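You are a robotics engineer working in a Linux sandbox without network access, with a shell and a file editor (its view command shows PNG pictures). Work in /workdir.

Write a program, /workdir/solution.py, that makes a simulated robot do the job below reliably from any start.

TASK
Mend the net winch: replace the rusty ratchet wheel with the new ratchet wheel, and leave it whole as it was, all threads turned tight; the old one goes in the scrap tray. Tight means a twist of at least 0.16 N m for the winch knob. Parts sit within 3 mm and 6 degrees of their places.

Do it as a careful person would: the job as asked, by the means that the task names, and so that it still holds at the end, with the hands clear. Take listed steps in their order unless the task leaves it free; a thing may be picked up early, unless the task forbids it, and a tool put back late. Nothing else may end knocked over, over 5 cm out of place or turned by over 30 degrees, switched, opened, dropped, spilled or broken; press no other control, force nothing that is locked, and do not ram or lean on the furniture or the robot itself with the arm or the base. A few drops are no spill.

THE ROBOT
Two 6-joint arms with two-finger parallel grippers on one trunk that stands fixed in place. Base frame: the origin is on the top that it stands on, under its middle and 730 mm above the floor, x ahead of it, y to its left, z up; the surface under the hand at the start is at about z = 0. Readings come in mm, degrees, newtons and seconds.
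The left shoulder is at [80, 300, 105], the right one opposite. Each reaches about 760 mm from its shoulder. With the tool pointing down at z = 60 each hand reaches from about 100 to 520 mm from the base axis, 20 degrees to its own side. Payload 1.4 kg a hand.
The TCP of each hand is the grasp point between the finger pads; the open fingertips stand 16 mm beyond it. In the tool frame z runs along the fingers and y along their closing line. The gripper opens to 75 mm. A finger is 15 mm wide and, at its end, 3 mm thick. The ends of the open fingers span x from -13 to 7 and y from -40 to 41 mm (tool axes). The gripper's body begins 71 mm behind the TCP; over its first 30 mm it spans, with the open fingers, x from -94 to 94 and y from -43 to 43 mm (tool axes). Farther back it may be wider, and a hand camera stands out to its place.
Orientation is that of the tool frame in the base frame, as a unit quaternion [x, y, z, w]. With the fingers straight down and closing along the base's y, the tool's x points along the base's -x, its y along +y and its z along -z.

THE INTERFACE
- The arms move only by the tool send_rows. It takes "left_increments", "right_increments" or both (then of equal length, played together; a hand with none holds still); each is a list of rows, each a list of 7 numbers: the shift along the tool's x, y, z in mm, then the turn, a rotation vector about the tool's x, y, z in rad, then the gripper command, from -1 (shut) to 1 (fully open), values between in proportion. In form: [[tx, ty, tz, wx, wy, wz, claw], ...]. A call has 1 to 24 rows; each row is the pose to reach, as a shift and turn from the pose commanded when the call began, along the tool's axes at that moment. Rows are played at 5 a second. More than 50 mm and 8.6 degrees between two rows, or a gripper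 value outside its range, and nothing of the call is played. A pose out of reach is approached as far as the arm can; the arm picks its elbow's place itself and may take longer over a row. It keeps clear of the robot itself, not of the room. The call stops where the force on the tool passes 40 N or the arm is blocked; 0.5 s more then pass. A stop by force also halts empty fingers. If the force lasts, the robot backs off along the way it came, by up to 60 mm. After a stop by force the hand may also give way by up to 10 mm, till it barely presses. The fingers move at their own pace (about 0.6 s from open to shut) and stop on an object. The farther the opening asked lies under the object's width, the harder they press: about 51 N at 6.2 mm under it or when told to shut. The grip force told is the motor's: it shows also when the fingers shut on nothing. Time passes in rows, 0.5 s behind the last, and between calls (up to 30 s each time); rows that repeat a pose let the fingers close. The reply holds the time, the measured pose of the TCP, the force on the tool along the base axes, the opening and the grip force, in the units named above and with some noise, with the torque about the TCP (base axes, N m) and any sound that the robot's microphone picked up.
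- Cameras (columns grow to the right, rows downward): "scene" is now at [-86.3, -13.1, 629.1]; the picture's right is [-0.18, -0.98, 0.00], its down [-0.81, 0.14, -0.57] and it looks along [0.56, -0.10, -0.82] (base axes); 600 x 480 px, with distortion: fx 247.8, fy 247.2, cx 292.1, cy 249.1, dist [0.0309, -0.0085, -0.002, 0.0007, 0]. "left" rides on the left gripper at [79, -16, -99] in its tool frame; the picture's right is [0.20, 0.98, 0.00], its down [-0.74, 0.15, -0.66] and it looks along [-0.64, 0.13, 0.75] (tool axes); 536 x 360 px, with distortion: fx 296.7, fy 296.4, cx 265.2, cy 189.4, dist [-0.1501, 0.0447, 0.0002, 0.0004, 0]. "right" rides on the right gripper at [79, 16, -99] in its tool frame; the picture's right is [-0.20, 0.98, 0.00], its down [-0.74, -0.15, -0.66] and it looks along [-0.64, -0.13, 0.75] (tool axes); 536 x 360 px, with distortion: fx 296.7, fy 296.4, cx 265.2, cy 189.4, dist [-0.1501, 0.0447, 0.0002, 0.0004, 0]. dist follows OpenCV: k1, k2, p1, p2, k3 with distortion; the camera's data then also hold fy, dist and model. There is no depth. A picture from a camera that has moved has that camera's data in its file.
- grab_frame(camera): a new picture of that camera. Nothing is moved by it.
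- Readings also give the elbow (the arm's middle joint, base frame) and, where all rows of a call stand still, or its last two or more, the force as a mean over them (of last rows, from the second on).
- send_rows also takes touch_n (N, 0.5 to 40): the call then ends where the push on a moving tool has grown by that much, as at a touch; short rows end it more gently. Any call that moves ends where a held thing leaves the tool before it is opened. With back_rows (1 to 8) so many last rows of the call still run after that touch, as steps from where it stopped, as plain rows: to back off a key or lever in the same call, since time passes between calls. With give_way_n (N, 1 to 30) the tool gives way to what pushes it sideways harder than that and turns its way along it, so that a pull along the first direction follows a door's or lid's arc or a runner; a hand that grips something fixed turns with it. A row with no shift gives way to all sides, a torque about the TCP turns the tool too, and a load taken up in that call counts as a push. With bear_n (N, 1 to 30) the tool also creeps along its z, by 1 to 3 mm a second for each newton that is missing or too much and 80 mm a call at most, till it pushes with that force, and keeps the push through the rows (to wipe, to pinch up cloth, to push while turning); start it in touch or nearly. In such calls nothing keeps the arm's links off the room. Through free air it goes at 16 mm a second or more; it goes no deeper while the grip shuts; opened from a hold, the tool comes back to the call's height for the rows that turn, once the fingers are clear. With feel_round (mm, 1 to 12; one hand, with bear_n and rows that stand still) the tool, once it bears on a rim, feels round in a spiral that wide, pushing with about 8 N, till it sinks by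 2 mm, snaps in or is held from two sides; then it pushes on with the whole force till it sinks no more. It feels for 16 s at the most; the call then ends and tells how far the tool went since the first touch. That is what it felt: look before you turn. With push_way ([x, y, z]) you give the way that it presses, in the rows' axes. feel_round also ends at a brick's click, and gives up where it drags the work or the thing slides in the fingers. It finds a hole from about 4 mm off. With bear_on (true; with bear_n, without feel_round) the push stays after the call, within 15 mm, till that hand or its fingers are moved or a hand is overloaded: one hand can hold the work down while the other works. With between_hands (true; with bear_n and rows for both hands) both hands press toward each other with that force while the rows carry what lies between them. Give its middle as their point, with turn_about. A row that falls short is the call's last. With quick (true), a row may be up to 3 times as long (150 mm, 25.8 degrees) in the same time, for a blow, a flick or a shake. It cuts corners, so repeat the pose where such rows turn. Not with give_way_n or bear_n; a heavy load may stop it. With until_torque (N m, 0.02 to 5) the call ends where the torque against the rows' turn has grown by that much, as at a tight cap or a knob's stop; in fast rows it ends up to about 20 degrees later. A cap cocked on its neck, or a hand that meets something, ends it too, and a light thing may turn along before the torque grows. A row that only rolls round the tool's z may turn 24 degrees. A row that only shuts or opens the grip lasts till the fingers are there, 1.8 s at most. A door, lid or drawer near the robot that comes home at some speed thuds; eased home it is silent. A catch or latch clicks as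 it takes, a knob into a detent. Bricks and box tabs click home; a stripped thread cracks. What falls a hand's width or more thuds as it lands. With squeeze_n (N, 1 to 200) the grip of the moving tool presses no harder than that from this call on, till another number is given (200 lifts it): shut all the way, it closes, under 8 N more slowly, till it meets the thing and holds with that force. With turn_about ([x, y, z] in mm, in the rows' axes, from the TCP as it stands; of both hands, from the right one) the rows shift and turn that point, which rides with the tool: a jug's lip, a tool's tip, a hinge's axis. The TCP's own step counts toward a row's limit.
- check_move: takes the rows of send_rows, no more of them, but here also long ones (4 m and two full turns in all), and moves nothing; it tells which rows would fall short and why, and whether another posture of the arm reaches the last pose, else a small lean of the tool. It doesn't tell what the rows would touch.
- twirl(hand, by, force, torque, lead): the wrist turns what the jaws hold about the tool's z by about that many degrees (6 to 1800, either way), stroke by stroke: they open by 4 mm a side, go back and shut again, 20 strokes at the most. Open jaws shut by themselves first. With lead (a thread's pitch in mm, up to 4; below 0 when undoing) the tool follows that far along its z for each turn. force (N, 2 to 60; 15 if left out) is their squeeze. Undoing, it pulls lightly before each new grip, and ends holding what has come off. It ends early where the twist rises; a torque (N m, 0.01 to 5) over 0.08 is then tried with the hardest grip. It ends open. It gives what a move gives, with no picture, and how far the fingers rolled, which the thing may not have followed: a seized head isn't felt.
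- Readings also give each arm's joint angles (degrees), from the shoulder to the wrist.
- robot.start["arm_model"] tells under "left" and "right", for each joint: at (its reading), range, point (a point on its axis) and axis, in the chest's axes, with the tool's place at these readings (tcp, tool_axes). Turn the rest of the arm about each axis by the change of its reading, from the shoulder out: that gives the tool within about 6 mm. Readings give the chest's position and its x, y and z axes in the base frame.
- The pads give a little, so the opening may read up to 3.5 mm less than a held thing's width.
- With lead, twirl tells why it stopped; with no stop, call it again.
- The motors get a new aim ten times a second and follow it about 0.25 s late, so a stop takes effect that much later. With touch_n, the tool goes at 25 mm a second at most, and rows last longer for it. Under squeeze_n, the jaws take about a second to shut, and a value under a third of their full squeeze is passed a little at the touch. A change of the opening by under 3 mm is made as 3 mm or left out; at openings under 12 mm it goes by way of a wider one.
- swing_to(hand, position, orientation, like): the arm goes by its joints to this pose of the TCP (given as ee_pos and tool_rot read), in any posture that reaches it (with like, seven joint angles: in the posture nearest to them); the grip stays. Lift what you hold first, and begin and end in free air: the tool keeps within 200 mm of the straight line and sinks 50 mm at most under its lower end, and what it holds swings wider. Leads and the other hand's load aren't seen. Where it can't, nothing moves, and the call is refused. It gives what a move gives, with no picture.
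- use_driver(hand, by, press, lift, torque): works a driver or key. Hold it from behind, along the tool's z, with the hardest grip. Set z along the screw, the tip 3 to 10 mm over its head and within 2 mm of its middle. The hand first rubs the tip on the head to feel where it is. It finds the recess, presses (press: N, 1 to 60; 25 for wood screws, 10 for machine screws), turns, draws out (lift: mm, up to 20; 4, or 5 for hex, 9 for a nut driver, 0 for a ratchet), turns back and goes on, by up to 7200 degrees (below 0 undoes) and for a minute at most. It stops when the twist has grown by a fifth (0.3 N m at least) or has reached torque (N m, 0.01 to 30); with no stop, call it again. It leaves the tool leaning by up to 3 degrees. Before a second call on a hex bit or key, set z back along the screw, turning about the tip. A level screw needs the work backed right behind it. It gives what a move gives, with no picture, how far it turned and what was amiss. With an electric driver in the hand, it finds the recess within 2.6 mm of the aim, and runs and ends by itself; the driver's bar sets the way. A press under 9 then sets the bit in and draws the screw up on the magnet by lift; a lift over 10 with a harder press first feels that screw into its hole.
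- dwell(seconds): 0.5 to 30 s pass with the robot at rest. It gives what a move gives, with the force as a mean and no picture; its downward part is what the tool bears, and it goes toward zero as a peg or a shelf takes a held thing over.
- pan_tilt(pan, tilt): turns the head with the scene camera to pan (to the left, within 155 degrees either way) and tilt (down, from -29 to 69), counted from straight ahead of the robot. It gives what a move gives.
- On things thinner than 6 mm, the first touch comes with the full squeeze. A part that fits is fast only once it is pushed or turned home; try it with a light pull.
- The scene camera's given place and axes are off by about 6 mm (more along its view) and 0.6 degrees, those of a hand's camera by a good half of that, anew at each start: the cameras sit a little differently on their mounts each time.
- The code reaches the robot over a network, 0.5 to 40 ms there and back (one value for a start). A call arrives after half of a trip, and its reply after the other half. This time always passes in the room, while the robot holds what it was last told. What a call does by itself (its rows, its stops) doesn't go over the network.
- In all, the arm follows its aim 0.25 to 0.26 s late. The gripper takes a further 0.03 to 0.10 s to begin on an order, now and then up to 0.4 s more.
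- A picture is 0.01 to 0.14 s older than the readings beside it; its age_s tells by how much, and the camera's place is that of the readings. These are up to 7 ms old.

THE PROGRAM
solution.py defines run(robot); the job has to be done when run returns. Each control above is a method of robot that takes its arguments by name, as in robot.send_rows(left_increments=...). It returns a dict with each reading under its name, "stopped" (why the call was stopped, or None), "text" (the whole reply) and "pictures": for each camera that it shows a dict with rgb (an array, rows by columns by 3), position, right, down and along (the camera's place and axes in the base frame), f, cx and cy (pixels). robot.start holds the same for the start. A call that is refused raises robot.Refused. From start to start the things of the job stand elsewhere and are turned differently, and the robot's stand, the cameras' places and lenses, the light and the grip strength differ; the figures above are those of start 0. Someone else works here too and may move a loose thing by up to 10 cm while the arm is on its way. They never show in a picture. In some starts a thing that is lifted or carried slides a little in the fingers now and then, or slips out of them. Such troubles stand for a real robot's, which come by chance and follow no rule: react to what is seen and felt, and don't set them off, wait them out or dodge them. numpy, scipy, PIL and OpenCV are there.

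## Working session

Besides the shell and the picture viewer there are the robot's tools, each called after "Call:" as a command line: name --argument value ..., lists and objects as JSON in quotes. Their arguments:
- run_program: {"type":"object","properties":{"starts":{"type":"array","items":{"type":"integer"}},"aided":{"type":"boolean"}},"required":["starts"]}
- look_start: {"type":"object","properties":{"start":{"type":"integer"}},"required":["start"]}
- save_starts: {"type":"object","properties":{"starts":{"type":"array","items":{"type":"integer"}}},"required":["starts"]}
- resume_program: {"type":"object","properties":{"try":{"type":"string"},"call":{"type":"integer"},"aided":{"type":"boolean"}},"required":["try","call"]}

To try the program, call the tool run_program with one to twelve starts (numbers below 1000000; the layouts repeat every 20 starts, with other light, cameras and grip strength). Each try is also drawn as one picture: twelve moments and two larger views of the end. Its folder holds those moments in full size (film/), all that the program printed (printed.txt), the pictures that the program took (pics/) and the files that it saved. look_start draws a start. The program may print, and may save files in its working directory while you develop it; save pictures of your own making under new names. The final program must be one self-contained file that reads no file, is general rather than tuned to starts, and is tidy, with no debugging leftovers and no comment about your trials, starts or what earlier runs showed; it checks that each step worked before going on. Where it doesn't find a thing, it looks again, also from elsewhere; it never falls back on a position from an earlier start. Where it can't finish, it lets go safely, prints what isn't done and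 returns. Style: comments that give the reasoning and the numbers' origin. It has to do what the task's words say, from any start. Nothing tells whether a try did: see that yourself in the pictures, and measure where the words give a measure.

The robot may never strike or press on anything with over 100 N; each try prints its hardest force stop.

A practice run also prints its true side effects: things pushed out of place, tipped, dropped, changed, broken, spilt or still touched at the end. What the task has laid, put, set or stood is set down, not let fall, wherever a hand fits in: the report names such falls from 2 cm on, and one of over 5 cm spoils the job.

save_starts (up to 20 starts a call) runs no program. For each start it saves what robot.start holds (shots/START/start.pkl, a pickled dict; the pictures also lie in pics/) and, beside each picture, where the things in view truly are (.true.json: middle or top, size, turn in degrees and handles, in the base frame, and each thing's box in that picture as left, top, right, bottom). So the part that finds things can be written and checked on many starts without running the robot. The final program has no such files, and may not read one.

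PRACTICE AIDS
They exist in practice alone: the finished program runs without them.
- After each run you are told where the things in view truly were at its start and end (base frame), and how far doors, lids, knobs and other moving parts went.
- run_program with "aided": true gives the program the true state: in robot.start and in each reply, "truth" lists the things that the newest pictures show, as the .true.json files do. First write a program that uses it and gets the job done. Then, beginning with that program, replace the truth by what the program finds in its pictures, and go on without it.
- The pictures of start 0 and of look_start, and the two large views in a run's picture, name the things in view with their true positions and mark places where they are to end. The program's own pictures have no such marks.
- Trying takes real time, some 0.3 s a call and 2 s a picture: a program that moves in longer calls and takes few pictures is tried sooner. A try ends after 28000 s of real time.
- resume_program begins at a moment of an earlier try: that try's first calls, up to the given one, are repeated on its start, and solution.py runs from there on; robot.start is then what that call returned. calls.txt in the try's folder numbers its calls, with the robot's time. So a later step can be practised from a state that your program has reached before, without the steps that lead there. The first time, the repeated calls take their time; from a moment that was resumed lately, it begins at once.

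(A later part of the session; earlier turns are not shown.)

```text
[275 393s]      LOOK l d(0.4 0.4 0.4) r(-0.0 -0.1 0.3) winch:0.58 new w:0.48 drum:0.74 crank:0.49 knob:0.40 cpu 0.1
[275 393s]              winch (292.7 52.9 -0.0)/-82.8/0.0 T-est (-15.3 -4.0 0.0)/-0/0
[275 393s]              crank (292.9 52.5 95.4)/-83.1/0.1 T-est (-15.1 -4.7 0.5)/-1/0
[275 393s]              knob (292.7 52.9 115.1)/-82.8/0.0 T-est (-14.7 -3.9 -0.1)/-104/0
[275 393s]  locate rusty wheel
[275 393s]   retire right
[275 393s]   watch left (298.7 250.1 15.1) 90
[275 393s]    travel left (210.6 268.5 150.0) .
[277 395s]     . travel l tip (210.1 268.7 150.1) aim-q (-0.4 -0.6 0.8 0.8 -0.6 -0.5) F (0 -2 2) T (0.05 -0.03 0.06) o 74.6 
[278 395s]   LOOK l d(1.3 -1.9 1.2) r(-0.4 -0.4 -0.2) winch:0.61 new w:0.49 drum:0.75 crank:0.44 knob:0.43 rusty:0.42 cpu 0.4
[278 395s]           winch (292.8 53.1 -0.0)/-82.6/0.0 T-est (-15.4 -4.3 0.0)/-0/0
[278 395s]           crank (293.0 52.9 95.3)/-82.9/0.1 T-est (-15.3 -5.2 0.5)/-1/0
[278 395s]           knob (292.8 53.1 114.6)/-82.6/0.0 T-est (-14.8 -4.1 0.4)/-104/0
[278 395s]           rusty (299.7 248.3 15.1)/54.8/0.0 T-est (-12.7 -4.3 -0.5)/22/0
[278 395s]  free_hands
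[278 395s]  retire left
[278 395s]   travel left (277.4 401.4 160.0) .
[280 397s]    . travel l tip (273.0 400.1 157.3) aim-q (-0.1 0.8 -1.6 0.4 -0.4 -0.4) F (-2 -3 -4) T (0.03 -0.02 0.04) o 74.6 
[280 397s]  retire right
The winch is mended.
real time 1125 s, cpu 19 s, calls 280

start 8: the program ran to its end; ended at 406 s after 262 calls; force stops 0; side effects: none; picture: runs/018_start8/film.png
truly, at the start (base frame, mm): winch plate middle [363.0, -26.0, 71.0], turned -133.0 degrees; new ratchet wheel middle [228.0, -185.0, 21.0], turned 13.0 degrees; strap drum middle [377.0, -11.0, 77.0], turned -133.0 degrees; winch crank middle [353.0, -37.0, 117.0], turned -133.0 degrees; winch knob middle [377.0, -11.0, 122.0], turned -133.0 degrees; rusty ratchet wheel middle [377.0, -11.0, 45.0], turned -133.0 degrees; winch scrap top [288.0, 170.0, 15.0], turned -90.0 degrees; blue lead middle [383.0, 420.0, 3.0]; scrap tray middle [288.0, 170.0, 25.0], turned -90.0 degrees; yellow lead middle [383.0, 480.0, 3.0]; winch leaflet middle [621.0, -185.0, 133.0], turned -90.0 degrees; winch repair board middle [338.0, -75.0, 5.0], turned -90.0 degrees; red lead middle [383.0, 540.0, 3.0]; yellow plug middle [213.0, 496.0, 7.0], turned 90.0 degrees; red plug middle [213.0, 524.0, 7.0], turned 90.0 degrees
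truly, at the end (base frame, mm): winch plate middle [363.0, -26.0, 71.0], turned -133.0 degrees; new ratchet wheel middle [377.0, -12.0, 45.0], turned 48.0 degrees; strap drum middle [377.0, -11.0, 77.0], turned -133.0 degrees; winch crank middle [353.0, -37.0, 117.0], turned -133.0 degrees; winch knob middle [377.0, -11.0, 122.0], turned 13.0 degrees; rusty ratchet wheel middle [295.0, 167.0, 25.0], turned -121.0 degrees; winch scrap top [288.0, 170.0, 15.0], turned -90.0 degrees; blue plug middle [213.0, 404.0, 7.0], turned 90.0 degrees; blue plug middle [213.0, 436.0, 7.0], turned 90.0 degrees; yellow plug middle [213.0, 464.0, 7.0], turned 90.0 degrees; yellow plug middle [213.0, 496.0, 7.0], turned 90.0 degrees; blue lead middle [383.0, 420.0, 3.0]; red plug middle [213.0, 524.0, 7.0], turned 90.0 degrees; yellow lead middle [383.0, 480.0, 3.0]; red lead middle [383.0, 540.0, 3.0]; scrap tray middle [288.0, 170.0, 25.0], turned -90.0 degrees
0.34) o 34.5 
[247 391s]       . tighten r tip (373.0 -17.4 128.4) aim-q (0.3 1.2 -0.4 1.7 1.3 2.7) F (-1 -2 -0) T (-0.16 0.14 0.37) o 34.5 
[248 392s]       . tighten r tip (373.0 -17.3 128.7) aim-q (0.2 1.2 -1.9 1.7 0.9 2.1) F (-4 -5 1) T (0.17 -0.10 0.38) o 34.5 
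[249 392s]       . tighten r tip (373.1 -17.5 128.7) aim-q (0.3 1.1 -1.6 1.5 1.0 2.2) F (-6 -6 -1) T (0.22 -0.20 0.39) o 34.5 
[250 393s]       . tighten r tip (372.9 -17.3 128.7) aim-q (0.4 1.0 -1.4 1.4 1.9 4.2) F (-5 -8 1) T (0.50 -0.14 0.82) o 34.5 
[250 393s]      let_go right
[251 395s]       . relax r tip (373.0 -17.7 128.9) aim-q (0.2 0.1 -1.3 0.8 0.2 0.3) F (-1 -1 -1) T (0.00 0.03 -0.02) o 74.5 
[252 396s]       . move r tip (349.6 -26.0 183.1) aim-q (0.3 -0.7 -1.7 1.4 0.6 0.7) F (-0 -1 -2) T (0.07 0.01 0.03) o 74.5 
[252 396s]      watch right
[252 396s]       travel right (259.7 -119.8 150.0) .
[254 398s]        . travel r tip (256.4 -119.3 151.3) aim-q (-0.9 -0.2 -0.4 -0.4 -1.0 -1.3) F (0 3 2) T (-0.09 0.04 -0.01) o 74.5 
[255 398s]      LOOK r d(-0.6 0.9 -0.3) r(-0.0 0.2 0.3) winch:0.61 new w:0.41 drum:0.70 crank:0.41 knob:0.57 cpu 0.1
[255 398s]              winch (371.3 -19.5 0.0)/-133.1/0.0 T-est (5.4 8.1 -0.0)/0/0
[255 398s]              crank (371.7 -19.9 95.3)/-133.3/0.1 T-est (5.2 8.4 0.5)/0/0
[255 398s]              knob (371.1 -19.3 115.1)/-133.1/0.0 T-est (5.9 8.3 -0.1)/146/0
[255 398s]  locate rusty wheel
[255 398s]   retire right
[255 398s]    travel right (277.4 -401.5 160.0) .
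[257 401s]     . travel r tip (274.9 -406.3 161.4) aim-q (-0.1 1.1 -2.0 1.4 -0.5 0.7) F (-1 2 -3) T (-0.11 -0.03 -0.02) o 74.5 
[257 401s]   watch left (289.2 157.9 14.8) 90
[257 401s]    travel left (212.7 205.3 150.0) .
[259 403s]     . travel l tip (212.1 202.5 149.9) aim-q (-0.7 -0.6 0.5 -0.4 0.0 -1.3) F (1 0 4) T (-0.01 0.07 0.04) o 74.8 
[260 403s]   LOOK l d(0.4 -0.9 0.3) r(-0.3 -0.2 0.1) winch:0.60 new w:0.42 drum:0.69 crank:0.50 rusty:0.40 cpu 0.4
[260 403s]           winch (371.2 -19.5 0.0)/-133.1/0.0 T-est (5.4 8.1 -0.0)/0/0
[260 403s]           crank (371.3 -19.4 95.3)/-132.2/0.0 T-est (5.2 8.3 0.5)/-1/0
[260 403s]           rusty (290.4 157.9 14.8)/-166.5/0.0 T-est (4.6 9.1 -0.2)/-44/0
[260 403s]  free_hands
[260 403s]  retire left
[260 403s]   travel left (277.4 401.3 160.0) .
[262 406s]    . travel l tip (273.0 404.0 157.4) aim-q (0.6 0.7 -1.2 0.7 -0.5 -0.0) F (-2 -2 -4) T (0.08 -0.07 0.05) o 74.8 
[262 406s]  retire right
The winch is mended.
real time 1080 s, cpu 18 s, calls 262

start 10: the program ran to its end; ended at 178 s after 123 calls; force stops 0; side effects: none; picture: runs/018_start10/film.png
truly, at the start (base frame, mm): winch plate middle [283.0, 3.0, 71.0], turned -103.0 degrees; new ratchet wheel middle [232.0, -213.0, 21.0], turned 22.0 degrees; strap drum middle [288.0, 22.0, 77.0], turned -103.0 degrees; winch crank middle [280.0, -12.0, 117.0], turned -103.0 degrees; winch knob middle [288.0, 22.0, 122.0], turned -103.0 degrees; rusty ratchet wheel middle [288.0, 22.0, 45.0], turned -103.0 degrees; winch scrap top [278.0, 222.0, 15.0], turned -89.0 degrees; scrap tray middle [278.0, 222.0, 25.0], turned -89.0 degrees; blue lead middle [383.0, 470.0, 3.0]; yellow lead middle [383.0, 530.0, 3.0]; blue plug middle [213.0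, 486.0, 7.0], turned 90.0 degrees; yellow plug middle [213.0, 514.0, 7.0], turned 90.0 degrees; winch repair board middle [331.0, -22.0, 5.0], turned -89.0 degrees; red lead middle [383.0, 590.0, 3.0]; yellow plug middle [213.0, 546.0, 7.0], turned 90.0 degrees; red plug middle [213.0, 574.0, 7.0], turned 90.0 degrees
truly, at the end (base frame, mm): winch plate middle [283.0, 3.0, 71.0], turned -103.0 degrees; new ratchet wheel middle [232.0, -213.0, 21.0], turned 22.0 degrees; strap drum middle [432.0, 138.0, 47.0], turned -44.0 degrees; winch crank middle [457.0, 113.0, 87.0], turned -46.0 degrees; winch knob middle [454.0, 22.0, 18.0], turned 153.0 degrees; rusty ratchet wheel middle [285.0, 221.0, 25.0], turned -107.0 degrees; winch scrap top [279.0, 222.0, 15.0], turned -89.0 degrees; blue plug middle [213.0, 454.0, 7.0], turned 90.0 degrees; blue plug middle [213.0, 486.0, 7.0], turned 90.0 degrees; yellow plug middle [213.0, 514.0, 7.0], turned 90.0 degrees; blue lead middle [383.0, 470.0, 3.0]; scrap tray middle [279.0, 222.0, 25.0], turned -89.0 degrees; yellow lead middle [383.0, 530.0, 3.0]; red lead middle [383.0, 590.0, 3.0]; winch repair board middle [331.0, -22.0, 5.0], turned -89.0 degrees
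   travel right (277.5 -401.5 160.0) .
[111 169s]       . travel r tip (278.9 -402.7 158.4) aim-q (0.0 0.3 -0.9 -0.5 -0.6 -0.5) F (-2 2 -3) T (-0.04 0.06 -0.07) o 75.1 
[112 169s]     SPOT False new w (249.7 -206.2 11.0)/21.9/0.0 T-est (-17.7 -6.8 -0.4)/0/0
[112 169s]     retire left
[112 169s]     watch right (249.7 -206.2 11.0) 90
[112 169s]     retire left
[112 169s]     watch right (281.5 -234.3 -0.0) 90
[112 169s]      travel right (195.2 -259.9 150.0) .
[114 171s]       . travel r tip (193.9 -259.1 150.3) aim-q (0.3 0.2 0.7 0.5 0.8 0.5) F (1 -2 2) T (0.05 -0.03 0.07) o 75.1 
[115 171s]     LOOK r d(-0.3 -0.2 0.1) r(-0.1 -0.2 0.0) winch:0.58 new w:0.41 cpu 0.3
[115 171s]             winch (302.2 30.4 0.0)/-102.5/0.0 T-est (-14.9 -7.9 -0.0)/-1/0
[115 171s]             new w (249.7 -206.2 11.0)/21.9/0.0 T-est (-17.7 -6.8 -0.4)/0/0
[115 171s]    watch right (249.7 -206.2 11.0) 90
[115 171s]    find new wheel [(245.7 -209.0 11.0),(249.7 -206.2 11.0),(249.7 -206.2 11.0)]
[115 171s]     retire left
[115 171s]     retire right
[115 171s]      travel right (277.5 -401.5 160.0) .
[117 173s]       . travel r tip (278.5 -402.0 158.9) aim-q (-0.1 0.7 -1.2 -0.2 -0.6 -0.7) F (-3 2 -3) T (-0.02 0.03 -0.08) o 75.1 
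[118 173s]     SPOT False new w (249.7 -206.2 11.0)/21.9/0.0 T-est (-17.7 -6.8 -0.4)/0/0
[118 173s]     retire left
[118 173s]     watch right (249.7 -206.2 11.0) 90
[118 173s]     retire left
[118 173s]     watch right (281.5 -234.3 -0.0) 90
[118 173s]      travel right (195.2 -259.9 150.0) .
[120 175s]       . travel r tip (193.9 -259.2 150.1) aim-q (-0.3 -0.1 0.8 0.4 0.5 -0.0) F (2 -2 2) T (0.02 -0.03 0.07) o 75.1 
[121 175s]     LOOK r d(-0.1 -0.2 -0.1) r(0.0 -0.1 -0.1) winch:0.57 new w:0.42 cpu 0.3
[121 175s]             winch (302.2 30.4 0.0)/-102.5/0.0 T-est (-14.9 -7.9 -0.0)/-0/0
[121 175s]             new w (249.7 -206.1 11.0)/22.0/0.0 T-est (-17.7 -6.9 -0.4)/-0/0
[121 175s]    !! locate Trouble the new wheel does not stand upright anywhere
[121 175s]   !! achieve Trouble the new wheel does not stand upright anywhere
Stopped: the new wheel does not stand upright anywhere
[121 175s]  free_hands
[121 175s]  retire left
[121 175s]  retire right
[121 175s]   travel right (277.5 -401.5 160.0) .
[123 178s]    . travel r tip (277.5 -402.5 158.4) aim-q (-0.1 0.5 -1.3 -0.3 -0.7 -0.6) F (-3 2 -4) T (0.00 0.05 -0.09) o 75.1 
Not done: fit the new wheel, put the drum and crank back, screw the knob on tight, check the tray
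real time 477 s, cpu 11 s, calls 123

start 11: the program ran to its end; ended at 388 s after 322 calls; force stops 0; side effects: none; picture: runs/018_start11/film.png
truly, at the start (base frame, mm): winch plate middle [324.0, -11.0, 71.0], turned -98.0 degrees; new ratchet wheel middle [312.0, -258.0, 21.0], turned 79.0 degrees; strap drum middle [327.0, 9.0, 77.0], turned -98.0 degrees; winch crank middle [322.0, -26.0, 117.0], turned -98.0 degrees; winch knob middle [327.0, 9.0, 122.0], turned -98.0 degrees; rusty ratchet wheel middle [327.0, 9.0, 45.0], turned -98.0 degrees; winch scrap top [302.0, 226.0, 15.0], turned -94.0 degrees; scrap tray middle [302.0, 226.0, 25.0], turned -94.0 degrees; blue lead middle [383.0, 520.0, 3.0]; blue plug middle [213.0, 504.0, 7.0], turned 90.0 degrees; winch repair board middle [334.0, -22.0, 5.0], turned -94.0 degrees; yellow lead middle [383.0, 580.0, 3.0]; blue plug middle [213.0, 536.0, 7.0], turned 90.0 degrees; yellow plug middle [213.0, 564.0, 7.0], turned 90.0 degrees; winch leaflet middle [627.0, 23.0, 133.0], turned -89.0 degrees; red lead middle [383.0, 640.0, 3.0]
truly, at the end (base frame, mm): winch plate middle [324.0, -11.0, 71.0], turned -98.0 degrees; new ratchet wheel middle [328.0, 9.0, 45.0], turned 172.0 degrees; strap drum middle [328.0, 9.0, 77.0], turned -98.0 degrees; winch crank middle [323.0, -26.0, 117.0], turned -98.0 degrees; winch knob middle [327.0, 9.0, 122.0], turned 160.0 degrees; rusty ratchet wheel middle [311.0, 222.0, 25.0], turned -106.0 degrees; winch scrap top [302.0, 226.0, 15.0], turned -94.0 degrees; blue plug middle [213.0, 504.0, 7.0], turned 90.0 degrees; scrap tray middle [302.0, 226.0, 25.0], turned -94.0 degrees; blue lead middle [383.0, 520.0, 3.0]; yellow lead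 middle [383.0, 580.0, 3.0]; red lead middle [383.0, 640.0, 3.0]; winch repair board middle [334.0, -23.0, 5.0], turned -94.0 degrees
 tighten l tip (345.7 12.1 123.0) aim-q (0.4 0.9 1.1 -2.2 -0.8 -2.3) F (1 -1 6) T (0.05 -0.10 0.32) o 33.9 
[309 377s]       . tighten l tip (345.9 12.3 122.8) aim-q (0.4 1.0 0.9 -2.0 -1.0 -2.6) F (0 0 5) T (0.10 -0.03 0.35) o 33.9 
[310 378s]       . tighten l tip (345.9 12.3 122.8) aim-q (0.4 1.1 0.8 -2.0 -0.9 -2.7) F (0 0 6) T (0.08 -0.06 0.38) o 33.9 
[311 378s]       . tighten l tip (346.1 12.4 122.9) aim-q (0.5 1.1 0.8 -1.9 -0.9 -2.6) F (0 1 6) T (0.08 -0.02 0.36) o 33.9 
[312 380s]       . tighten l tip (346.3 12.3 123.0) aim-q (0.5 1.1 0.9 -1.9 -1.1 -3.1) F (0 -1 4) T (0.09 0.02 0.51) o 33.9 
[312 380s]      let_go left
[313 381s]       . relax l tip (346.3 13.5 123.1) aim-q (0.2 -0.2 0.0 -0.4 0.1 0.0) F (4 -2 3) T (0.05 0.00 0.05) o 74.6 
[314 382s]       . move l tip (340.6 24.2 183.5) aim-q (-0.1 1.6 -1.5 1.3 -0.0 -0.4) F (-5 4 -4) T (-0.03 -0.04 0.04) o 74.6 
[314 382s]      watch left
[314 382s]       travel left (242.2 116.2 150.0) .
[316 384s]        . travel l tip (242.0 117.7 154.9) aim-q (0.4 -0.3 1.2 -1.6 0.6 0.9) F (2 -0 3) T (0.04 0.08 -0.06) o 74.6 
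[317 384s]      LOOK l d(-1.9 -1.3 -0.3) r(-0.3 0.2 -0.2) winch:0.51 new w:0.47 drum:0.73 crank:0.48 knob:0.45 cpu 0.1
[317 384s]              winch (348.3 9.6 0.0)/-97.8/0.0 T-est (-21.6 -0.8 -0.0)/-0/0
[317 384s]              crank (348.8 9.3 95.4)/-96.9/0.1 T-est (-21.6 -0.6 0.4)/-1/0
[317 384s]              knob (348.2 9.4 115.3)/-97.8/0.0 T-est (-21.2 -0.4 -0.3)/-102/0
[317 384s]  locate rusty wheel
[317 384s]   retire right
[317 384s]   watch left (329.5 222.2 14.9) 90
[317 384s]    travel left (243.1 247.1 150.0) .
[319 386s]     . travel l tip (241.1 248.7 151.3) aim-q (0.6 -0.2 1.1 0.3 -0.1 0.2) F (2 -1 2) T (0.01 -0.07 0.05) o 74.6 
[320 386s]   LOOK l d(1.7 -1.2 1.2) r(-0.3 -0.6 -0.2) winch:0.52 new w:0.49 drum:0.74 crank:0.48 knob:0.55 rusty:0.40 cpu 0.4
[320 386s]           winch (348.3 9.7 0.0)/-97.6/0.0 T-est (-21.7 -0.9 -0.0)/-0/0
[320 386s]           crank (348.6 9.7 95.3)/-97.0/0.1 T-est (-21.4 -1.0 0.5)/-1/0
[320 386s]           knob (348.3 9.7 114.4)/-97.6/0.0 T-est (-21.3 -0.7 0.6)/-102/0
[320 386s]           rusty (329.3 222.5 14.9)/-38.5/0.0 T-est (-18.3 -0.5 -0.3)/23/0
[320 386s]  free_hands
[320 386s]  retire left
[320 386s]   travel left (277.6 401.4 160.0) .
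[322 388s]    . travel l tip (277.2 403.3 158.2) aim-q (0.5 0.4 -0.6 0.3 -0.4 0.1) F (-3 -2 -3) T (0.04 -0.04 0.05) o 74.6 
[322 388s]  retire right
The winch is mended.
real time 1090 s, cpu 18 s, calls 322

start 12: the program ran to its end; ended at 384 s after 264 calls; force stops 0; side effects: none; picture: runs/018_start12/film.png
truly, at the start (base frame, mm): winch plate middle [222.0, -28.0, 71.0], turned -101.0 degrees; new ratchet wheel middle [268.0, -331.0, 21.0], turned -39.0 degrees; strap drum middle [226.0, -8.0, 77.0], turned -101.0 degrees; winch crank middle [219.0, -43.0, 117.0], turned -101.0 degrees; winch knob middle [226.0, -8.0, 122.0], turned -101.0 degrees; rusty ratchet wheel middle [226.0, -8.0, 45.0], turned -101.0 degrees; winch scrap top [238.0, 156.0, 15.0], turned -90.0 degrees; blue lead middle [333.0, 420.0, 3.0]; yellow lead middle [333.0, 480.0, 3.0]; scrap tray middle [238.0, 156.0, 25.0], turned -90.0 degrees; winch repair board middle [287.0, -90.0, 5.0], turned -90.0 degrees; winch leaflet middle [564.0, -75.0, 133.0], turned -87.0 degrees; red lead middle [333.0, 540.0, 3.0]; yellow plug middle [163.0, 464.0, 7.0], turned 90.0 degrees; yellow plug middle [163.0, 496.0, 7.0], turned 90.0 degrees
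truly, at the end (base frame, mm): winch plate middle [222.0, -28.0, 71.0], turned -101.0 degrees; new ratchet wheel middle [226.0, -8.0, 45.0], turned 80.0 degrees; strap drum middle [226.0, -8.0, 77.0], turned -100.0 degrees; winch crank middle [219.0, -43.0, 117.0], turned -101.0 degrees; winch knob middle [226.0, -8.0, 122.0], turned -31.0 degrees; rusty ratchet wheel middle [244.0, 153.0, 25.0], turned -39.0 degrees; winch scrap top [238.0, 156.0, 15.0], turned -90.0 degrees; blue lead middle [333.0, 420.0, 3.0]; blue plug middle [163.0, 404.0, 7.0], turned 90.0 degrees; yellow lead middle [333.0, 480.0, 3.0]; blue plug middle [163.0, 436.0, 7.0], turned 90.0 degrees; yellow plug middle [163.0, 464.0, 7.0], turned 90.0 degrees; red lead middle [333.0, 540.0, 3.0]; scrap tray middle [238.0, 156.0, 25.0], turned -90.0 degrees; winch repair board middle [287.0, -90.0, 5.0], turned -90.0 degrees; winch leaflet middle [564.0, -75.0, 133.0], turned -87.0 degrees
0.7 -0.6 -2.2 0.3 3.0) F (-2 -4 -2) T (-0.04 0.14 0.35) o 34.8 
[250 368s]       . tighten r tip (225.6 -12.7 122.1) aim-q (0.0 0.7 1.1 -2.2 0.3 2.9) F (2 1 6) T (0.03 0.34 0.36) o 34.8 
[251 369s]       . tighten r tip (225.2 -12.5 122.2) aim-q (-0.0 0.7 1.1 -2.2 0.3 2.7) F (3 2 6) T (-0.02 0.29 0.35) o 34.8 
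[252 370s]       . tighten r tip (225.5 -12.6 122.2) aim-q (-0.5 0.8 1.0 -2.2 0.4 3.9) F (1 1 4) T (-0.05 0.27 0.62) o 34.8 
[252 370s]      let_go right
[253 371s]       . relax r tip (226.0 -11.9 122.7) aim-q (-0.1 -0.3 0.2 -0.1 0.2 0.5) F (1 2 2) T (-0.04 0.07 0.05) o 74.7 
[254 373s]       . move r tip (224.9 -23.8 182.8) aim-q (-0.2 0.9 -0.8 0.6 -0.5 -0.4) F (-4 -4 -4) T (0.03 0.01 -0.05) o 74.7 
[254 373s]      watch right
[254 373s]       travel right (151.4 -139.0 150.0) .
[256 375s]        . travel r tip (152.5 -143.1 153.2) aim-q (0.6 0.1 1.0 -1.4 0.7 1.3) F (2 -0 2) T (-0.02 0.04 0.04) o 74.7 
[257 375s]      LOOK r d(-0.6 -0.1 -0.5) r(-0.1 0.2 -0.0) winch:0.68 new w:0.46 drum:0.77 crank:0.50 knob:0.62 cpu 0.1
[257 375s]              winch (225.5 -8.6 0.0)/-101.2/0.0 T-est (0.4 0.3 -0.0)/0/0
[257 375s]              crank (225.8 -8.6 95.3)/-100.4/0.1 T-est (-0.5 -0.0 0.4)/-1/0
[257 375s]              knob (225.4 -8.6 115.4)/-101.2/0.0 T-est (0.6 0.6 -0.4)/70/0
[257 375s]  locate rusty wheel
[257 375s]   retire right
[257 375s]    travel right (277.5 -401.3 160.0) .
[259 378s]     . travel r tip (277.0 -404.5 156.3) aim-q (0.0 0.3 -1.1 0.8 -0.4 0.5) F (-2 2 -3) T (-0.05 -0.01 0.04) o 74.7 
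[259 378s]   watch left (241.3 152.0 14.8) 90
[259 378s]    travel left (171.6 208.9 150.0) .
[261 381s]     . travel l tip (170.2 207.1 152.2) aim-q (0.1 0.1 0.6 -0.8 0.4 -0.1) F (1 1 2) T (0.04 0.09 0.01) o 74.7 
[262 381s]   LOOK l d(0.7 -1.6 1.2) r(-0.5 -0.2 -0.0) winch:0.57 new w:0.48 drum:0.74 crank:0.47 knob:0.38 rusty:0.37 cpu 0.4
[262 381s]           winch (225.5 -8.6 0.0)/-101.2/0.0 T-est (0.4 0.2 -0.0)/0/0
[262 381s]           crank (225.6 -8.9 95.4)/-100.3/0.1 T-est (-0.3 0.4 0.5)/-1/0
[262 381s]           knob (225.5 -8.6 114.7)/-101.2/0.0 T-est (0.5 0.6 0.3)/70/0
[262 381s]           rusty (242.9 151.4 14.8)/-62.1/0.0 T-est (1.1 1.6 -0.2)/23/0
[262 381s]  free_hands
[262 381s]  retire left
[262 381s]   travel left (277.5 401.5 160.0) .
[264 384s]    . travel l tip (276.6 401.2 157.2) aim-q (-0.3 0.5 -1.3 0.7 0.3 0.6) F (-2 -1 -3) T (-0.01 -0.08 -0.04) o 74.7 
[264 384s]  retire right
The winch is mended.
real time 1032 s, cpu 17 s, calls 264

start 13: the program ran to its end; ended at 362 s after 240 calls; force stops 0; side effects: none; picture: runs/018_start13/film.png
truly, at the start (base frame, mm): winch plate middle [348.0, 54.0, 71.0], turned -62.0 degrees; new ratchet wheel middle [204.0, -192.0, 21.0], turned 57.0 degrees; strap drum middle [338.0, 72.0, 77.0], turned -62.0 degrees; winch crank middle [355.0, 40.0, 117.0], turned -62.0 degrees; winch knob middle [338.0, 72.0, 122.0], turned -62.0 degrees; rusty ratchet wheel middle [338.0, 72.0, 45.0], turned -62.0 degrees; winch scrap top [293.0, 261.0, 15.0], turned -91.0 degrees; scrap tray middle [293.0, 261.0, 25.0], turned -91.0 degrees; blue lead middle [383.0, 520.0, 3.0]; blue plug middle [213.0, 504.0, 7.0], turned 90.0 degrees; winch repair board middle [336.0, 15.0, 5.0],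 turned -91.0 degrees; yellow lead middle [383.0, 580.0, 3.0]; blue plug middle [213.0, 536.0, 7.0], turned 90.0 degrees; yellow plug middle [213.0, 564.0, 7.0], turned 90.0 degrees; winch leaflet middle [633.0, 43.0, 133.0], turned -89.0 degrees; red lead middle [383.0, 640.0, 3.0]
truly, at the end (base frame, mm): winch plate middle [347.0, 56.0, 71.0], turned -61.0 degrees; new ratchet wheel middle [338.0, 74.0, 45.0], turned 119.0 degrees; strap drum middle [338.0, 74.0, 77.0], turned -61.0 degrees; winch crank middle [354.0, 44.0, 117.0], turned -61.0 degrees; winch knob middle [338.0, 74.0, 122.0], turned -170.0 degrees; rusty ratchet wheel middle [294.0, 263.0, 25.0], turned -8.0 degrees; winch scrap top [293.0, 262.0, 15.0], turned -91.0 degrees; blue plug middle [213.0, 504.0, 7.0], turned 90.0 degrees; scrap tray middle [293.0, 262.0, 25.0], turned -91.0 degrees; blue lead middle [383.0, 520.0, 3.0]; yellow lead middle [383.0, 580.0, 3.0]; red lead middle [383.0, 640.0, 3.0]; winch repair board middle [336.0, 15.0, 5.0], turned -91.0 degrees
ighten l tip (340.1 80.1 121.4) aim-q (0.2 0.8 1.0 -1.4 -0.2 -1.9) F (1 -2 4) T (0.22 0.11 0.20) o 34.8 
[227 350s]       . tighten l tip (340.2 80.1 121.3) aim-q (0.2 0.7 1.1 -1.5 -0.2 -2.1) F (0 -1 4) T (0.29 0.07 0.31) o 34.8 
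[228 351s]       . tighten l tip (340.2 80.1 121.3) aim-q (0.3 0.7 1.2 -1.6 -0.2 -2.2) F (1 -2 5) T (0.25 0.03 0.29) o 34.8 
[229 352s]       . tighten l tip (340.5 80.1 122.2) aim-q (0.3 -0.7 0.7 -1.0 -0.2 -2.2) F (5 -6 4) T (0.35 0.21 0.32) o 35.1 
[230 353s]       . tighten l tip (340.5 80.1 121.7) aim-q (0.4 1.1 -1.3 0.7 -0.1 -2.3) F (-5 2 -3) T (0.19 -0.05 0.39) o 34.8 
[230 353s]      let_go left
[231 355s]       . relax l tip (341.4 81.6 121.9) aim-q (0.1 0.0 -0.1 -0.1 0.0 -0.1) F (-1 0 -2) T (-0.01 -0.01 0.01) o 75.1 
[232 356s]       . move l tip (333.6 92.5 177.8) aim-q (-0.2 0.9 -1.7 1.2 -0.1 -0.4) F (-4 3 -4) T (0.00 -0.10 0.03) o 75.1 
[232 356s]      watch left
[232 356s]       travel left (223.0 172.7 150.0) .
[234 358s]        . travel l tip (221.2 176.7 149.1) aim-q (1.0 0.4 -0.1 -0.9 1.2 1.3) F (2 0 3) T (0.05 0.06 -0.10) o 75.1 
[235 358s]      LOOK l d(-0.2 -0.3 1.3) r(0.0 -0.1 -0.3) winch:0.55 new w:0.39 drum:0.69 crank:0.40 knob:0.26 cpu 0.1
[235 358s]              winch (341.4 80.4 0.0)/-61.0/0.0 T-est (-4.1 -6.9 -0.0)/-0/0
[235 358s]              crank (341.7 80.5 95.3)/-60.6/0.1 T-est (-5.0 -6.1 0.5)/-0/0
[235 358s]              knob (341.3 80.2 115.4)/-61.0/0.0 T-est (-3.3 -6.2 -0.4)/-109/0
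[235 358s]  locate rusty wheel
[235 358s]   retire right
[235 358s]   watch left (295.7 269.6 15.0) 90
[235 358s]    travel left (206.4 281.1 150.0) .
[237 360s]     . travel l tip (204.6 283.4 150.7) aim-q (0.1 0.3 0.4 0.7 0.5 0.6) F (0 -2 2) T (-0.02 -0.06 0.01) o 75.1 
[238 360s]   LOOK l d(1.8 -1.4 1.7) r(-0.5 -0.5 -0.1) winch:0.51 new w:0.43 drum:0.69 crank:0.42 knob:0.32 rusty:0.48 cpu 0.4
[238 360s]           winch (341.4 80.6 0.0)/-60.8/0.0 T-est (-4.2 -7.1 -0.0)/-0/0
[238 360s]           crank (341.7 80.7 95.4)/-60.5/0.1 T-est (-5.0 -6.3 0.4)/-0/0
[238 360s]           knob (341.3 80.5 114.7)/-60.9/0.0 T-est (-3.3 -6.5 0.3)/-109/0
[238 360s]           rusty (296.8 268.8 15.0)/14.4/0.0 T-est (-2.8 -5.8 -0.4)/-22/0
[238 360s]  free_hands
[238 360s]  retire left
[238 360s]   travel left (277.5 401.2 160.0) .
[240 362s]    . travel l tip (276.5 406.2 161.0) aim-q (0.4 0.4 -0.6 0.2 -0.1 -0.1) F (-1 -2 -4) T (0.07 -0.07 0.05) o 75.1 
[240 362s]  retire right
The winch is mended.
real time 1035 s, cpu 15 s, calls 240

start 14: the program ran to its end; ended at 371 s after 248 calls; force stops 0; side effects: none; picture: runs/018_start14/film.png
truly, at the start (base frame, mm): winch plate middle [310.0, -143.0, 71.0], turned -55.0 degrees; new ratchet wheel middle [285.0, -390.0, 21.0], turned 141.0 degrees; strap drum middle [298.0, -127.0, 77.0], turned -55.0 degrees; winch crank middle [319.0, -155.0, 117.0], turned -55.0 degrees; winch knob middle [298.0, -127.0, 122.0], turned -55.0 degrees; rusty ratchet wheel middle [298.0, -127.0, 45.0], turned -55.0 degrees; winch scrap top [295.0, 61.0, 15.0], turned -92.0 degrees; blue lead middle [383.0, 320.0, 3.0]; yellow lead middle [383.0, 380.0, 3.0]; winch repair board middle [335.0, -186.0, 5.0], turned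 -92.0 degrees; red lead middle [383.0, 440.0, 3.0]; blue plug middle [213.0, 304.0, 7.0], turned 90.0 degrees; blue plug middle [213.0, 336.0, 7.0], turned 90.0 degrees; yellow plug middle [213.0, 364.0, 7.0], turned 90.0 degrees; yellow plug middle [213.0, 396.0, 7.0], turned 90.0 degrees; winch leaflet middle [632.0, -172.0, 133.0], turned -91.0 degrees
truly, at the end (base frame, mm): winch plate middle [301.0, -141.0, 71.0], turned -60.0 degrees; new ratchet wheel middle [291.0, -123.0, 45.0], turned -148.0 degrees; strap drum middle [291.0, -123.0, 77.0], turned -57.0 degrees; winch crank middle [310.0, -153.0, 117.0], turned -57.0 degrees; winch knob middle [291.0, -124.0, 122.0], turned 62.0 degrees; rusty ratchet wheel middle [298.0, 65.0, 25.0], turned -33.0 degrees; winch scrap top [295.0, 62.0, 15.0], turned -92.0 degrees; yellow plug middle [213.0, 396.0, 7.0], turned 90.0 degrees; yellow plug middle [213.0, 364.0, 7.0], turned 90.0 degrees; red plug middle [213.0, 424.0, 7.0], turned 90.0 degrees; blue plug middle [213.0, 336.0, 7.0], turned 90.0 degrees; red plug middle [213.0, 456.0, 7.0], turned 90.0 degrees; blue plug middle [213.0, 304.0, 7.0], turned 90.0 degrees; yellow lead middle [383.0, 380.0, 3.0]; red lead middle [383.0, 440.0, 3.0]; blue lead middle [383.0, 320.0, 3.0]
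0.07 0.33) o 34.9 
[234 356s]       . tighten r tip (301.9 -128.8 119.7) aim-q (-0.5 2.4 -1.8 -2.1 2.1 2.4) F (-6 -7 -2) T (0.96 0.01 0.36) o 34.9 
[235 356s]       . tighten r tip (302.4 -129.2 119.7) aim-q (-0.3 2.2 -1.5 -2.3 2.2 2.6) F (-4 -5 -3) T (0.78 -0.08 0.33) o 34.9 
[236 357s]       . tighten r tip (300.6 -128.0 120.0) aim-q (-0.1 0.1 0.5 -2.3 2.3 2.7) F (3 -0 0) T (0.69 -0.14 0.49) o 34.9 
[236 357s]      let_go right
[237 359s]       . relax r tip (300.3 -128.1 119.7) aim-q (-0.2 1.5 -0.8 -0.2 0.2 -0.2) F (-2 -2 -2) T (0.03 -0.01 -0.03) o 75.0 
[238 360s]       . move r tip (291.1 -126.1 178.0) aim-q (-0.2 1.8 -1.1 0.4 0.4 -0.0) F (-2 -4 -3) T (0.10 -0.02 0.07) o 75.0 
[238 360s]      watch right
[238 360s]       travel right (183.2 -214.0 150.0) .
[240 362s]        . travel r tip (180.3 -215.5 154.5) aim-q (-1.5 1.5 0.9 -2.1 -1.7 -2.9) F (1 -1 3) T (-0.07 0.05 -0.07) o 75.0 
[241 362s]      LOOK r d(1.8 -1.3 0.4) r(-0.1 -0.4 -0.1) winch:0.53 new w:0.48 drum:0.72 crank:0.47 knob:0.59 cpu 0.1
[241 362s]              winch (305.8 -127.9 0.0)/-58.9/0.0 T-est (-15.2 4.0 -0.0)/-1/0
[241 362s]              crank (305.6 -127.4 95.3)/-56.5/0.2 T-est (-14.9 3.5 0.4)/-0/0
[241 362s]              knob (305.8 -127.9 115.3)/-58.9/0.0 T-est (-14.8 3.9 -0.3)/121/0
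[241 362s]  locate rusty wheel
[241 362s]   retire right
[241 362s]    travel right (277.4 -401.4 160.0) .
[243 365s]     . travel r tip (280.6 -405.6 156.8) aim-q (0.2 1.8 -1.6 -0.6 -0.0 -0.4) F (-2 3 -3) T (-0.05 0.05 -0.12) o 75.0 
[243 365s]   watch left (307.7 59.3 15.1) 90
[243 365s]    travel left (243.1 122.0 150.0) .
[245 368s]     . travel l tip (246.6 124.3 148.0) aim-q (0.2 -0.1 -0.0 -0.2 0.5 0.6) F (3 -2 3) T (0.05 0.04 -0.04) o 75.0 
[246 368s]   LOOK l d(2.1 -0.6 0.6) r(-0.2 -0.1 0.6) winch:0.53 new w:0.45 drum:0.73 crank:0.37 knob:0.23 rusty:0.36 cpu 0.4
[246 368s]           winch (305.5 -127.9 0.0)/-59.3/0.0 T-est (-14.7 4.1 -0.0)/-1/0
[246 368s]           crank (305.3 -128.1 95.3)/-56.9/0.0 T-est (-14.4 4.5 0.5)/-0/0
[246 368s]           knob (305.4 -127.9 114.8)/-59.3/0.0 T-est (-14.4 3.9 0.2)/121/0
[246 368s]           rusty (314.3 61.4 15.1)/-11.1/0.0 T-est (-16.3 3.6 -0.5)/-22/0
[246 368s]  free_hands
[246 368s]  retire left
[246 368s]   travel left (277.4 401.4 160.0) .
[248 371s]    . travel l tip (274.3 397.2 157.8) aim-q (-1.1 0.9 -0.9 0.7 1.8 0.9) F (-0 -7 -0) T (0.67 -0.06 -0.25) o 74.5 
[248 371s]  retire right
The winch is mended.
real time 1026 s, cpu 17 s, calls 248

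start 15: the program ran to its end; ended at 464 s after 320 calls; force stops 0; side effects: none; picture: runs/018_start15/film.png
truly, at the start (base frame, mm): winch plate middle [321.0, -153.0, 71.0], turned -94.0 degrees; new ratchet wheel middle [159.0, -114.0, 21.0], turned 67.0 degrees; strap drum middle [322.0, -133.0, 77.0], turned -94.0 degrees; winch crank middle [320.0, -168.0, 117.0], turned -94.0 degrees; winch knob middle [322.0, -133.0, 122.0], turned -94.0 degrees; rusty ratchet wheel middle [322.0, -133.0, 45.0], turned -94.0 degrees; winch scrap top [240.0, 163.0, 15.0], turned -91.0 degrees; blue lead middle [333.0, 420.0, 3.0]; yellow lead middle [333.0, 480.0, 3.0]; scrap tray middle [240.0, 163.0, 25.0], turned -91.0 degrees; winch leaflet middle [566.0, -120.0, 133.0], turned -91.0 degrees; winch repair board middle [287.0, -83.0, 5.0], turned -91.0 degrees; red lead middle [333.0, 540.0, 3.0]; yellow plug middle [163.0, 464.0, 7.0], turned 90.0 degrees; yellow plug middle [163.0, 496.0, 7.0], turned 90.0 degrees; red plug middle [163.0, 524.0, 7.0], turned 90.0 degrees
truly, at the end (base frame, mm): winch plate middle [321.0, -153.0, 71.0], turned -94.0 degrees; new ratchet wheel middle [323.0, -133.0, 45.0], turned 87.0 degrees; strap drum middle [322.0, -133.0, 77.0], turned -93.0 degrees; winch crank middle [320.0, -168.0, 117.0], turned -95.0 degrees; winch knob middle [322.0, -133.0, 122.0], turned -122.0 degrees; rusty ratchet wheel middle [247.0, 155.0, 25.0], turned -65.0 degrees; winch scrap top [240.0, 163.0, 15.0], turned -91.0 degrees; blue lead middle [333.0, 420.0, 3.0]; yellow lead middle [333.0, 480.0, 3.0]; blue plug middle [163.0, 404.0, 7.0], turned 90.0 degrees; blue plug middle [163.0, 436.0, 7.0], turned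 90.0 degrees; red lead middle [333.0, 540.0, 3.0]; scrap tray middle [240.0, 163.0, 25.0], turned -91.0 degrees; winch repair board middle [287.0, -83.0, 5.0], turned -91.0 degrees; winch leaflet middle [566.0, -120.0, 133.0], turned -91.0 degrees
0.48 drum:0.70 crank:0.47 knob:0.41 ~rusty:0.00 cpu 0.6
[310 451s]            winch (322.8 -130.5 0.0)/-93.4/0.0 T-est (-0.6 -2.5 0.0)/-1/0
[310 451s]            crank (323.1 -130.8 95.3)/-94.4/0.1 T-est (-0.4 -2.3 0.5)/-1/0
[310 451s]            knob (322.7 -130.3 115.1)/-93.4/0.0 T-est (-0.7 -2.7 -0.1)/-29/0
[310 451s]            rusty (358.2 -81.0 11.0)/-64.4/0.0 T-est (-111.2 236.0 3.6)/-1/0
[310 451s]    retire right
[310 451s]     travel right (277.5 -401.4 160.0) .
[312 454s]      . travel r tip (280.2 -400.8 165.5) aim-q (-0.3 -1.0 1.4 1.6 -1.0 -0.3) F (3 -1 2) T (-0.08 -0.06 0.02) o 74.5 
[312 454s]    watch left (217.3 138.4 0.0) 90
[312 454s]     travel left (180.3 220.5 150.0) .
[314 458s]      . travel l tip (179.3 221.9 150.4) aim-q (0.6 -0.1 0.7 0.4 -0.6 -0.4) F (1 2 2) T (0.03 0.02 0.10) o 74.6 
[315 458s]    LOOK l d(-0.2 -0.0 -0.4) r(0.0 0.1 0.2) winch:0.28 new w:0.29 drum:0.62 crank:0.41 knob:0.34 ~rusty:0.02 cpu 0.7
[315 458s]            winch (322.7 -130.6 0.0)/-93.4/0.0 T-est (-0.6 -2.4 0.0)/-1/0
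[315 458s]            crank (322.7 -130.7 95.3)/-94.0/0.0 T-est (-0.3 -2.4 0.5)/-1/0
[315 458s]            knob (322.7 -130.6 115.0)/-93.4/0.0 T-est (-0.7 -2.4 -0.0)/-29/0
[315 458s]            rusty (217.3 138.4 15.0)/-64.4/0.0 T-est (29.7 16.6 -0.4)/-1/0
[315 458s]    retire right
[315 458s]    watch left (357.3 139.0 -0.0) 90
[315 458s]     travel left (278.1 181.8 150.0) .
[317 461s]      . travel l tip (276.9 179.0 146.4) aim-q (-0.2 0.6 -1.7 -0.2 0.6 0.5) F (-2 2 -3) T (0.04 0.06 -0.07) o 74.6 
[318 461s]    LOOK l d(-0.3 -1.1 0.5) r(-0.3 0.0 -0.1) winch:0.50 new w:0.43 drum:0.66 crank:0.42 knob:0.29 ~rusty:0.00 cpu 0.7
[318 461s]            winch (323.0 -130.5 0.0)/-93.3/0.0 T-est (-0.8 -2.5 0.0)/-1/0
[318 461s]            crank (323.0 -130.7 95.3)/-93.9/0.0 T-est (-0.6 -2.4 0.5)/-1/0
[318 461s]            knob (323.0 -130.5 114.4)/-93.4/0.0 T-est (-1.0 -2.5 0.6)/-29/0
[318 461s]            rusty (357.3 139.0 11.0)/-64.4/0.0 T-est (-110.3 16.0 3.6)/-1/0
[318 461s]    !! find Trouble the rusty wheel is nowhere to be seen
[318 461s]   !! locate Trouble the rusty wheel is nowhere to be seen
Stopped: the rusty wheel is nowhere to be seen
[318 461s]  free_hands
[318 461s]  retire left
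[318 461s]   travel left (277.5 401.4 160.0) .
[320 464s]    . travel l tip (277.5 403.8 160.7) aim-q (-0.2 0.7 -1.3 0.7 0.1 0.2) F (-4 -1 -4) T (0.04 -0.05 -0.02) o 74.6 
[320 464s]  retire right
Not done: check the tray
real time 1164 s, cpu 26 s, calls 320

start 18: the program ran to its end; ended at 404 s after 275 calls; force stops 0; side effects: none; picture: runs/018_start18/film.png
truly, at the start (base frame, mm): winch plate middle [369.0, 25.0, 71.0], turned -144.0 degrees; new ratchet wheel middle [217.0, -194.0, 21.0], turned -171.0 degrees; strap drum middle [385.0, 37.0, 77.0], turned -144.0 degrees; winch crank middle [357.0, 16.0, 117.0], turned -144.0 degrees; winch knob middle [385.0, 37.0, 122.0], turned -144.0 degrees; rusty ratchet wheel middle [385.0, 37.0, 45.0], turned -144.0 degrees; winch scrap top [297.0, 248.0, 15.0], turned -94.0 degrees; scrap tray middle [297.0, 248.0, 25.0], turned -94.0 degrees; blue lead middle [383.0, 520.0, 3.0]; blue plug middle [213.0, 504.0, 7.0], turned 90.0 degrees; yellow lead middle [383.0, 580.0, 3.0]; winch repair board middle [328.0, 0.0, 5.0], turned -94.0 degrees; blue plug middle [213.0, 536.0, 7.0], turned 90.0 degrees; winch leaflet middle [631.0, 45.0, 133.0], turned -89.0 degrees; yellow plug middle [213.0, 564.0, 7.0], turned 90.0 degrees; red lead middle [383.0, 640.0, 3.0]
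truly, at the end (base frame, mm): winch plate middle [369.0, 24.0, 71.0], turned -144.0 degrees; new ratchet wheel middle [385.0, 36.0, 45.0], turned 127.0 degrees; strap drum middle [385.0, 36.0, 77.0], turned -145.0 degrees; winch crank middle [357.0, 15.0, 117.0], turned -143.0 degrees; winch knob middle [385.0, 36.0, 122.0], turned -75.0 degrees; rusty ratchet wheel middle [298.0, 250.0, 25.0], turned -100.0 degrees; winch scrap top [297.0, 248.0, 15.0], turned -95.0 degrees; scrap tray middle [297.0, 248.0, 25.0], turned -95.0 degrees; blue plug middle [213.0, 504.0, 7.0], turned 90.0 degrees; blue plug middle [213.0, 536.0, 7.0], turned 90.0 degrees; blue lead middle [383.0, 520.0, 3.0]; yellow lead middle [383.0, 580.0, 3.0]; red lead middle [383.0, 640.0, 3.0]; winch repair board middle [328.0, 0.0, 5.0], turned -94.0 degrees
.9 50.4 126.3) aim-q (-0.2 -1.4 2.1 -2.3 -0.8 -1.8) F (3 -5 2) T (-0.20 -0.09 0.22) o 34.7 
[262 392s]      . tighten l tip (399.9 50.3 126.2) aim-q (-0.1 -1.1 1.6 -1.9 -0.7 -1.7) F (4 -5 6) T (0.21 0.11 0.23) o 34.7 
[263 393s]      . tighten l tip (399.5 50.2 126.3) aim-q (-0.1 -1.0 1.4 -1.8 -0.8 -2.3) F (4 -4 6) T (0.12 0.00 0.35) o 34.7 
[264 394s]      . tighten l tip (399.5 50.1 125.9) aim-q (-0.1 0.2 1.7 -2.0 -0.9 -2.4) F (2 -2 6) T (-0.05 -0.05 0.38) o 34.7 
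[265 395s]      . tighten l tip (399.4 49.9 125.9) aim-q (-0.1 -0.0 2.0 -2.3 -0.9 -2.6) F (1 -3 7) T (-0.13 0.03 0.40) o 34.7 
[265 395s]     let_go left
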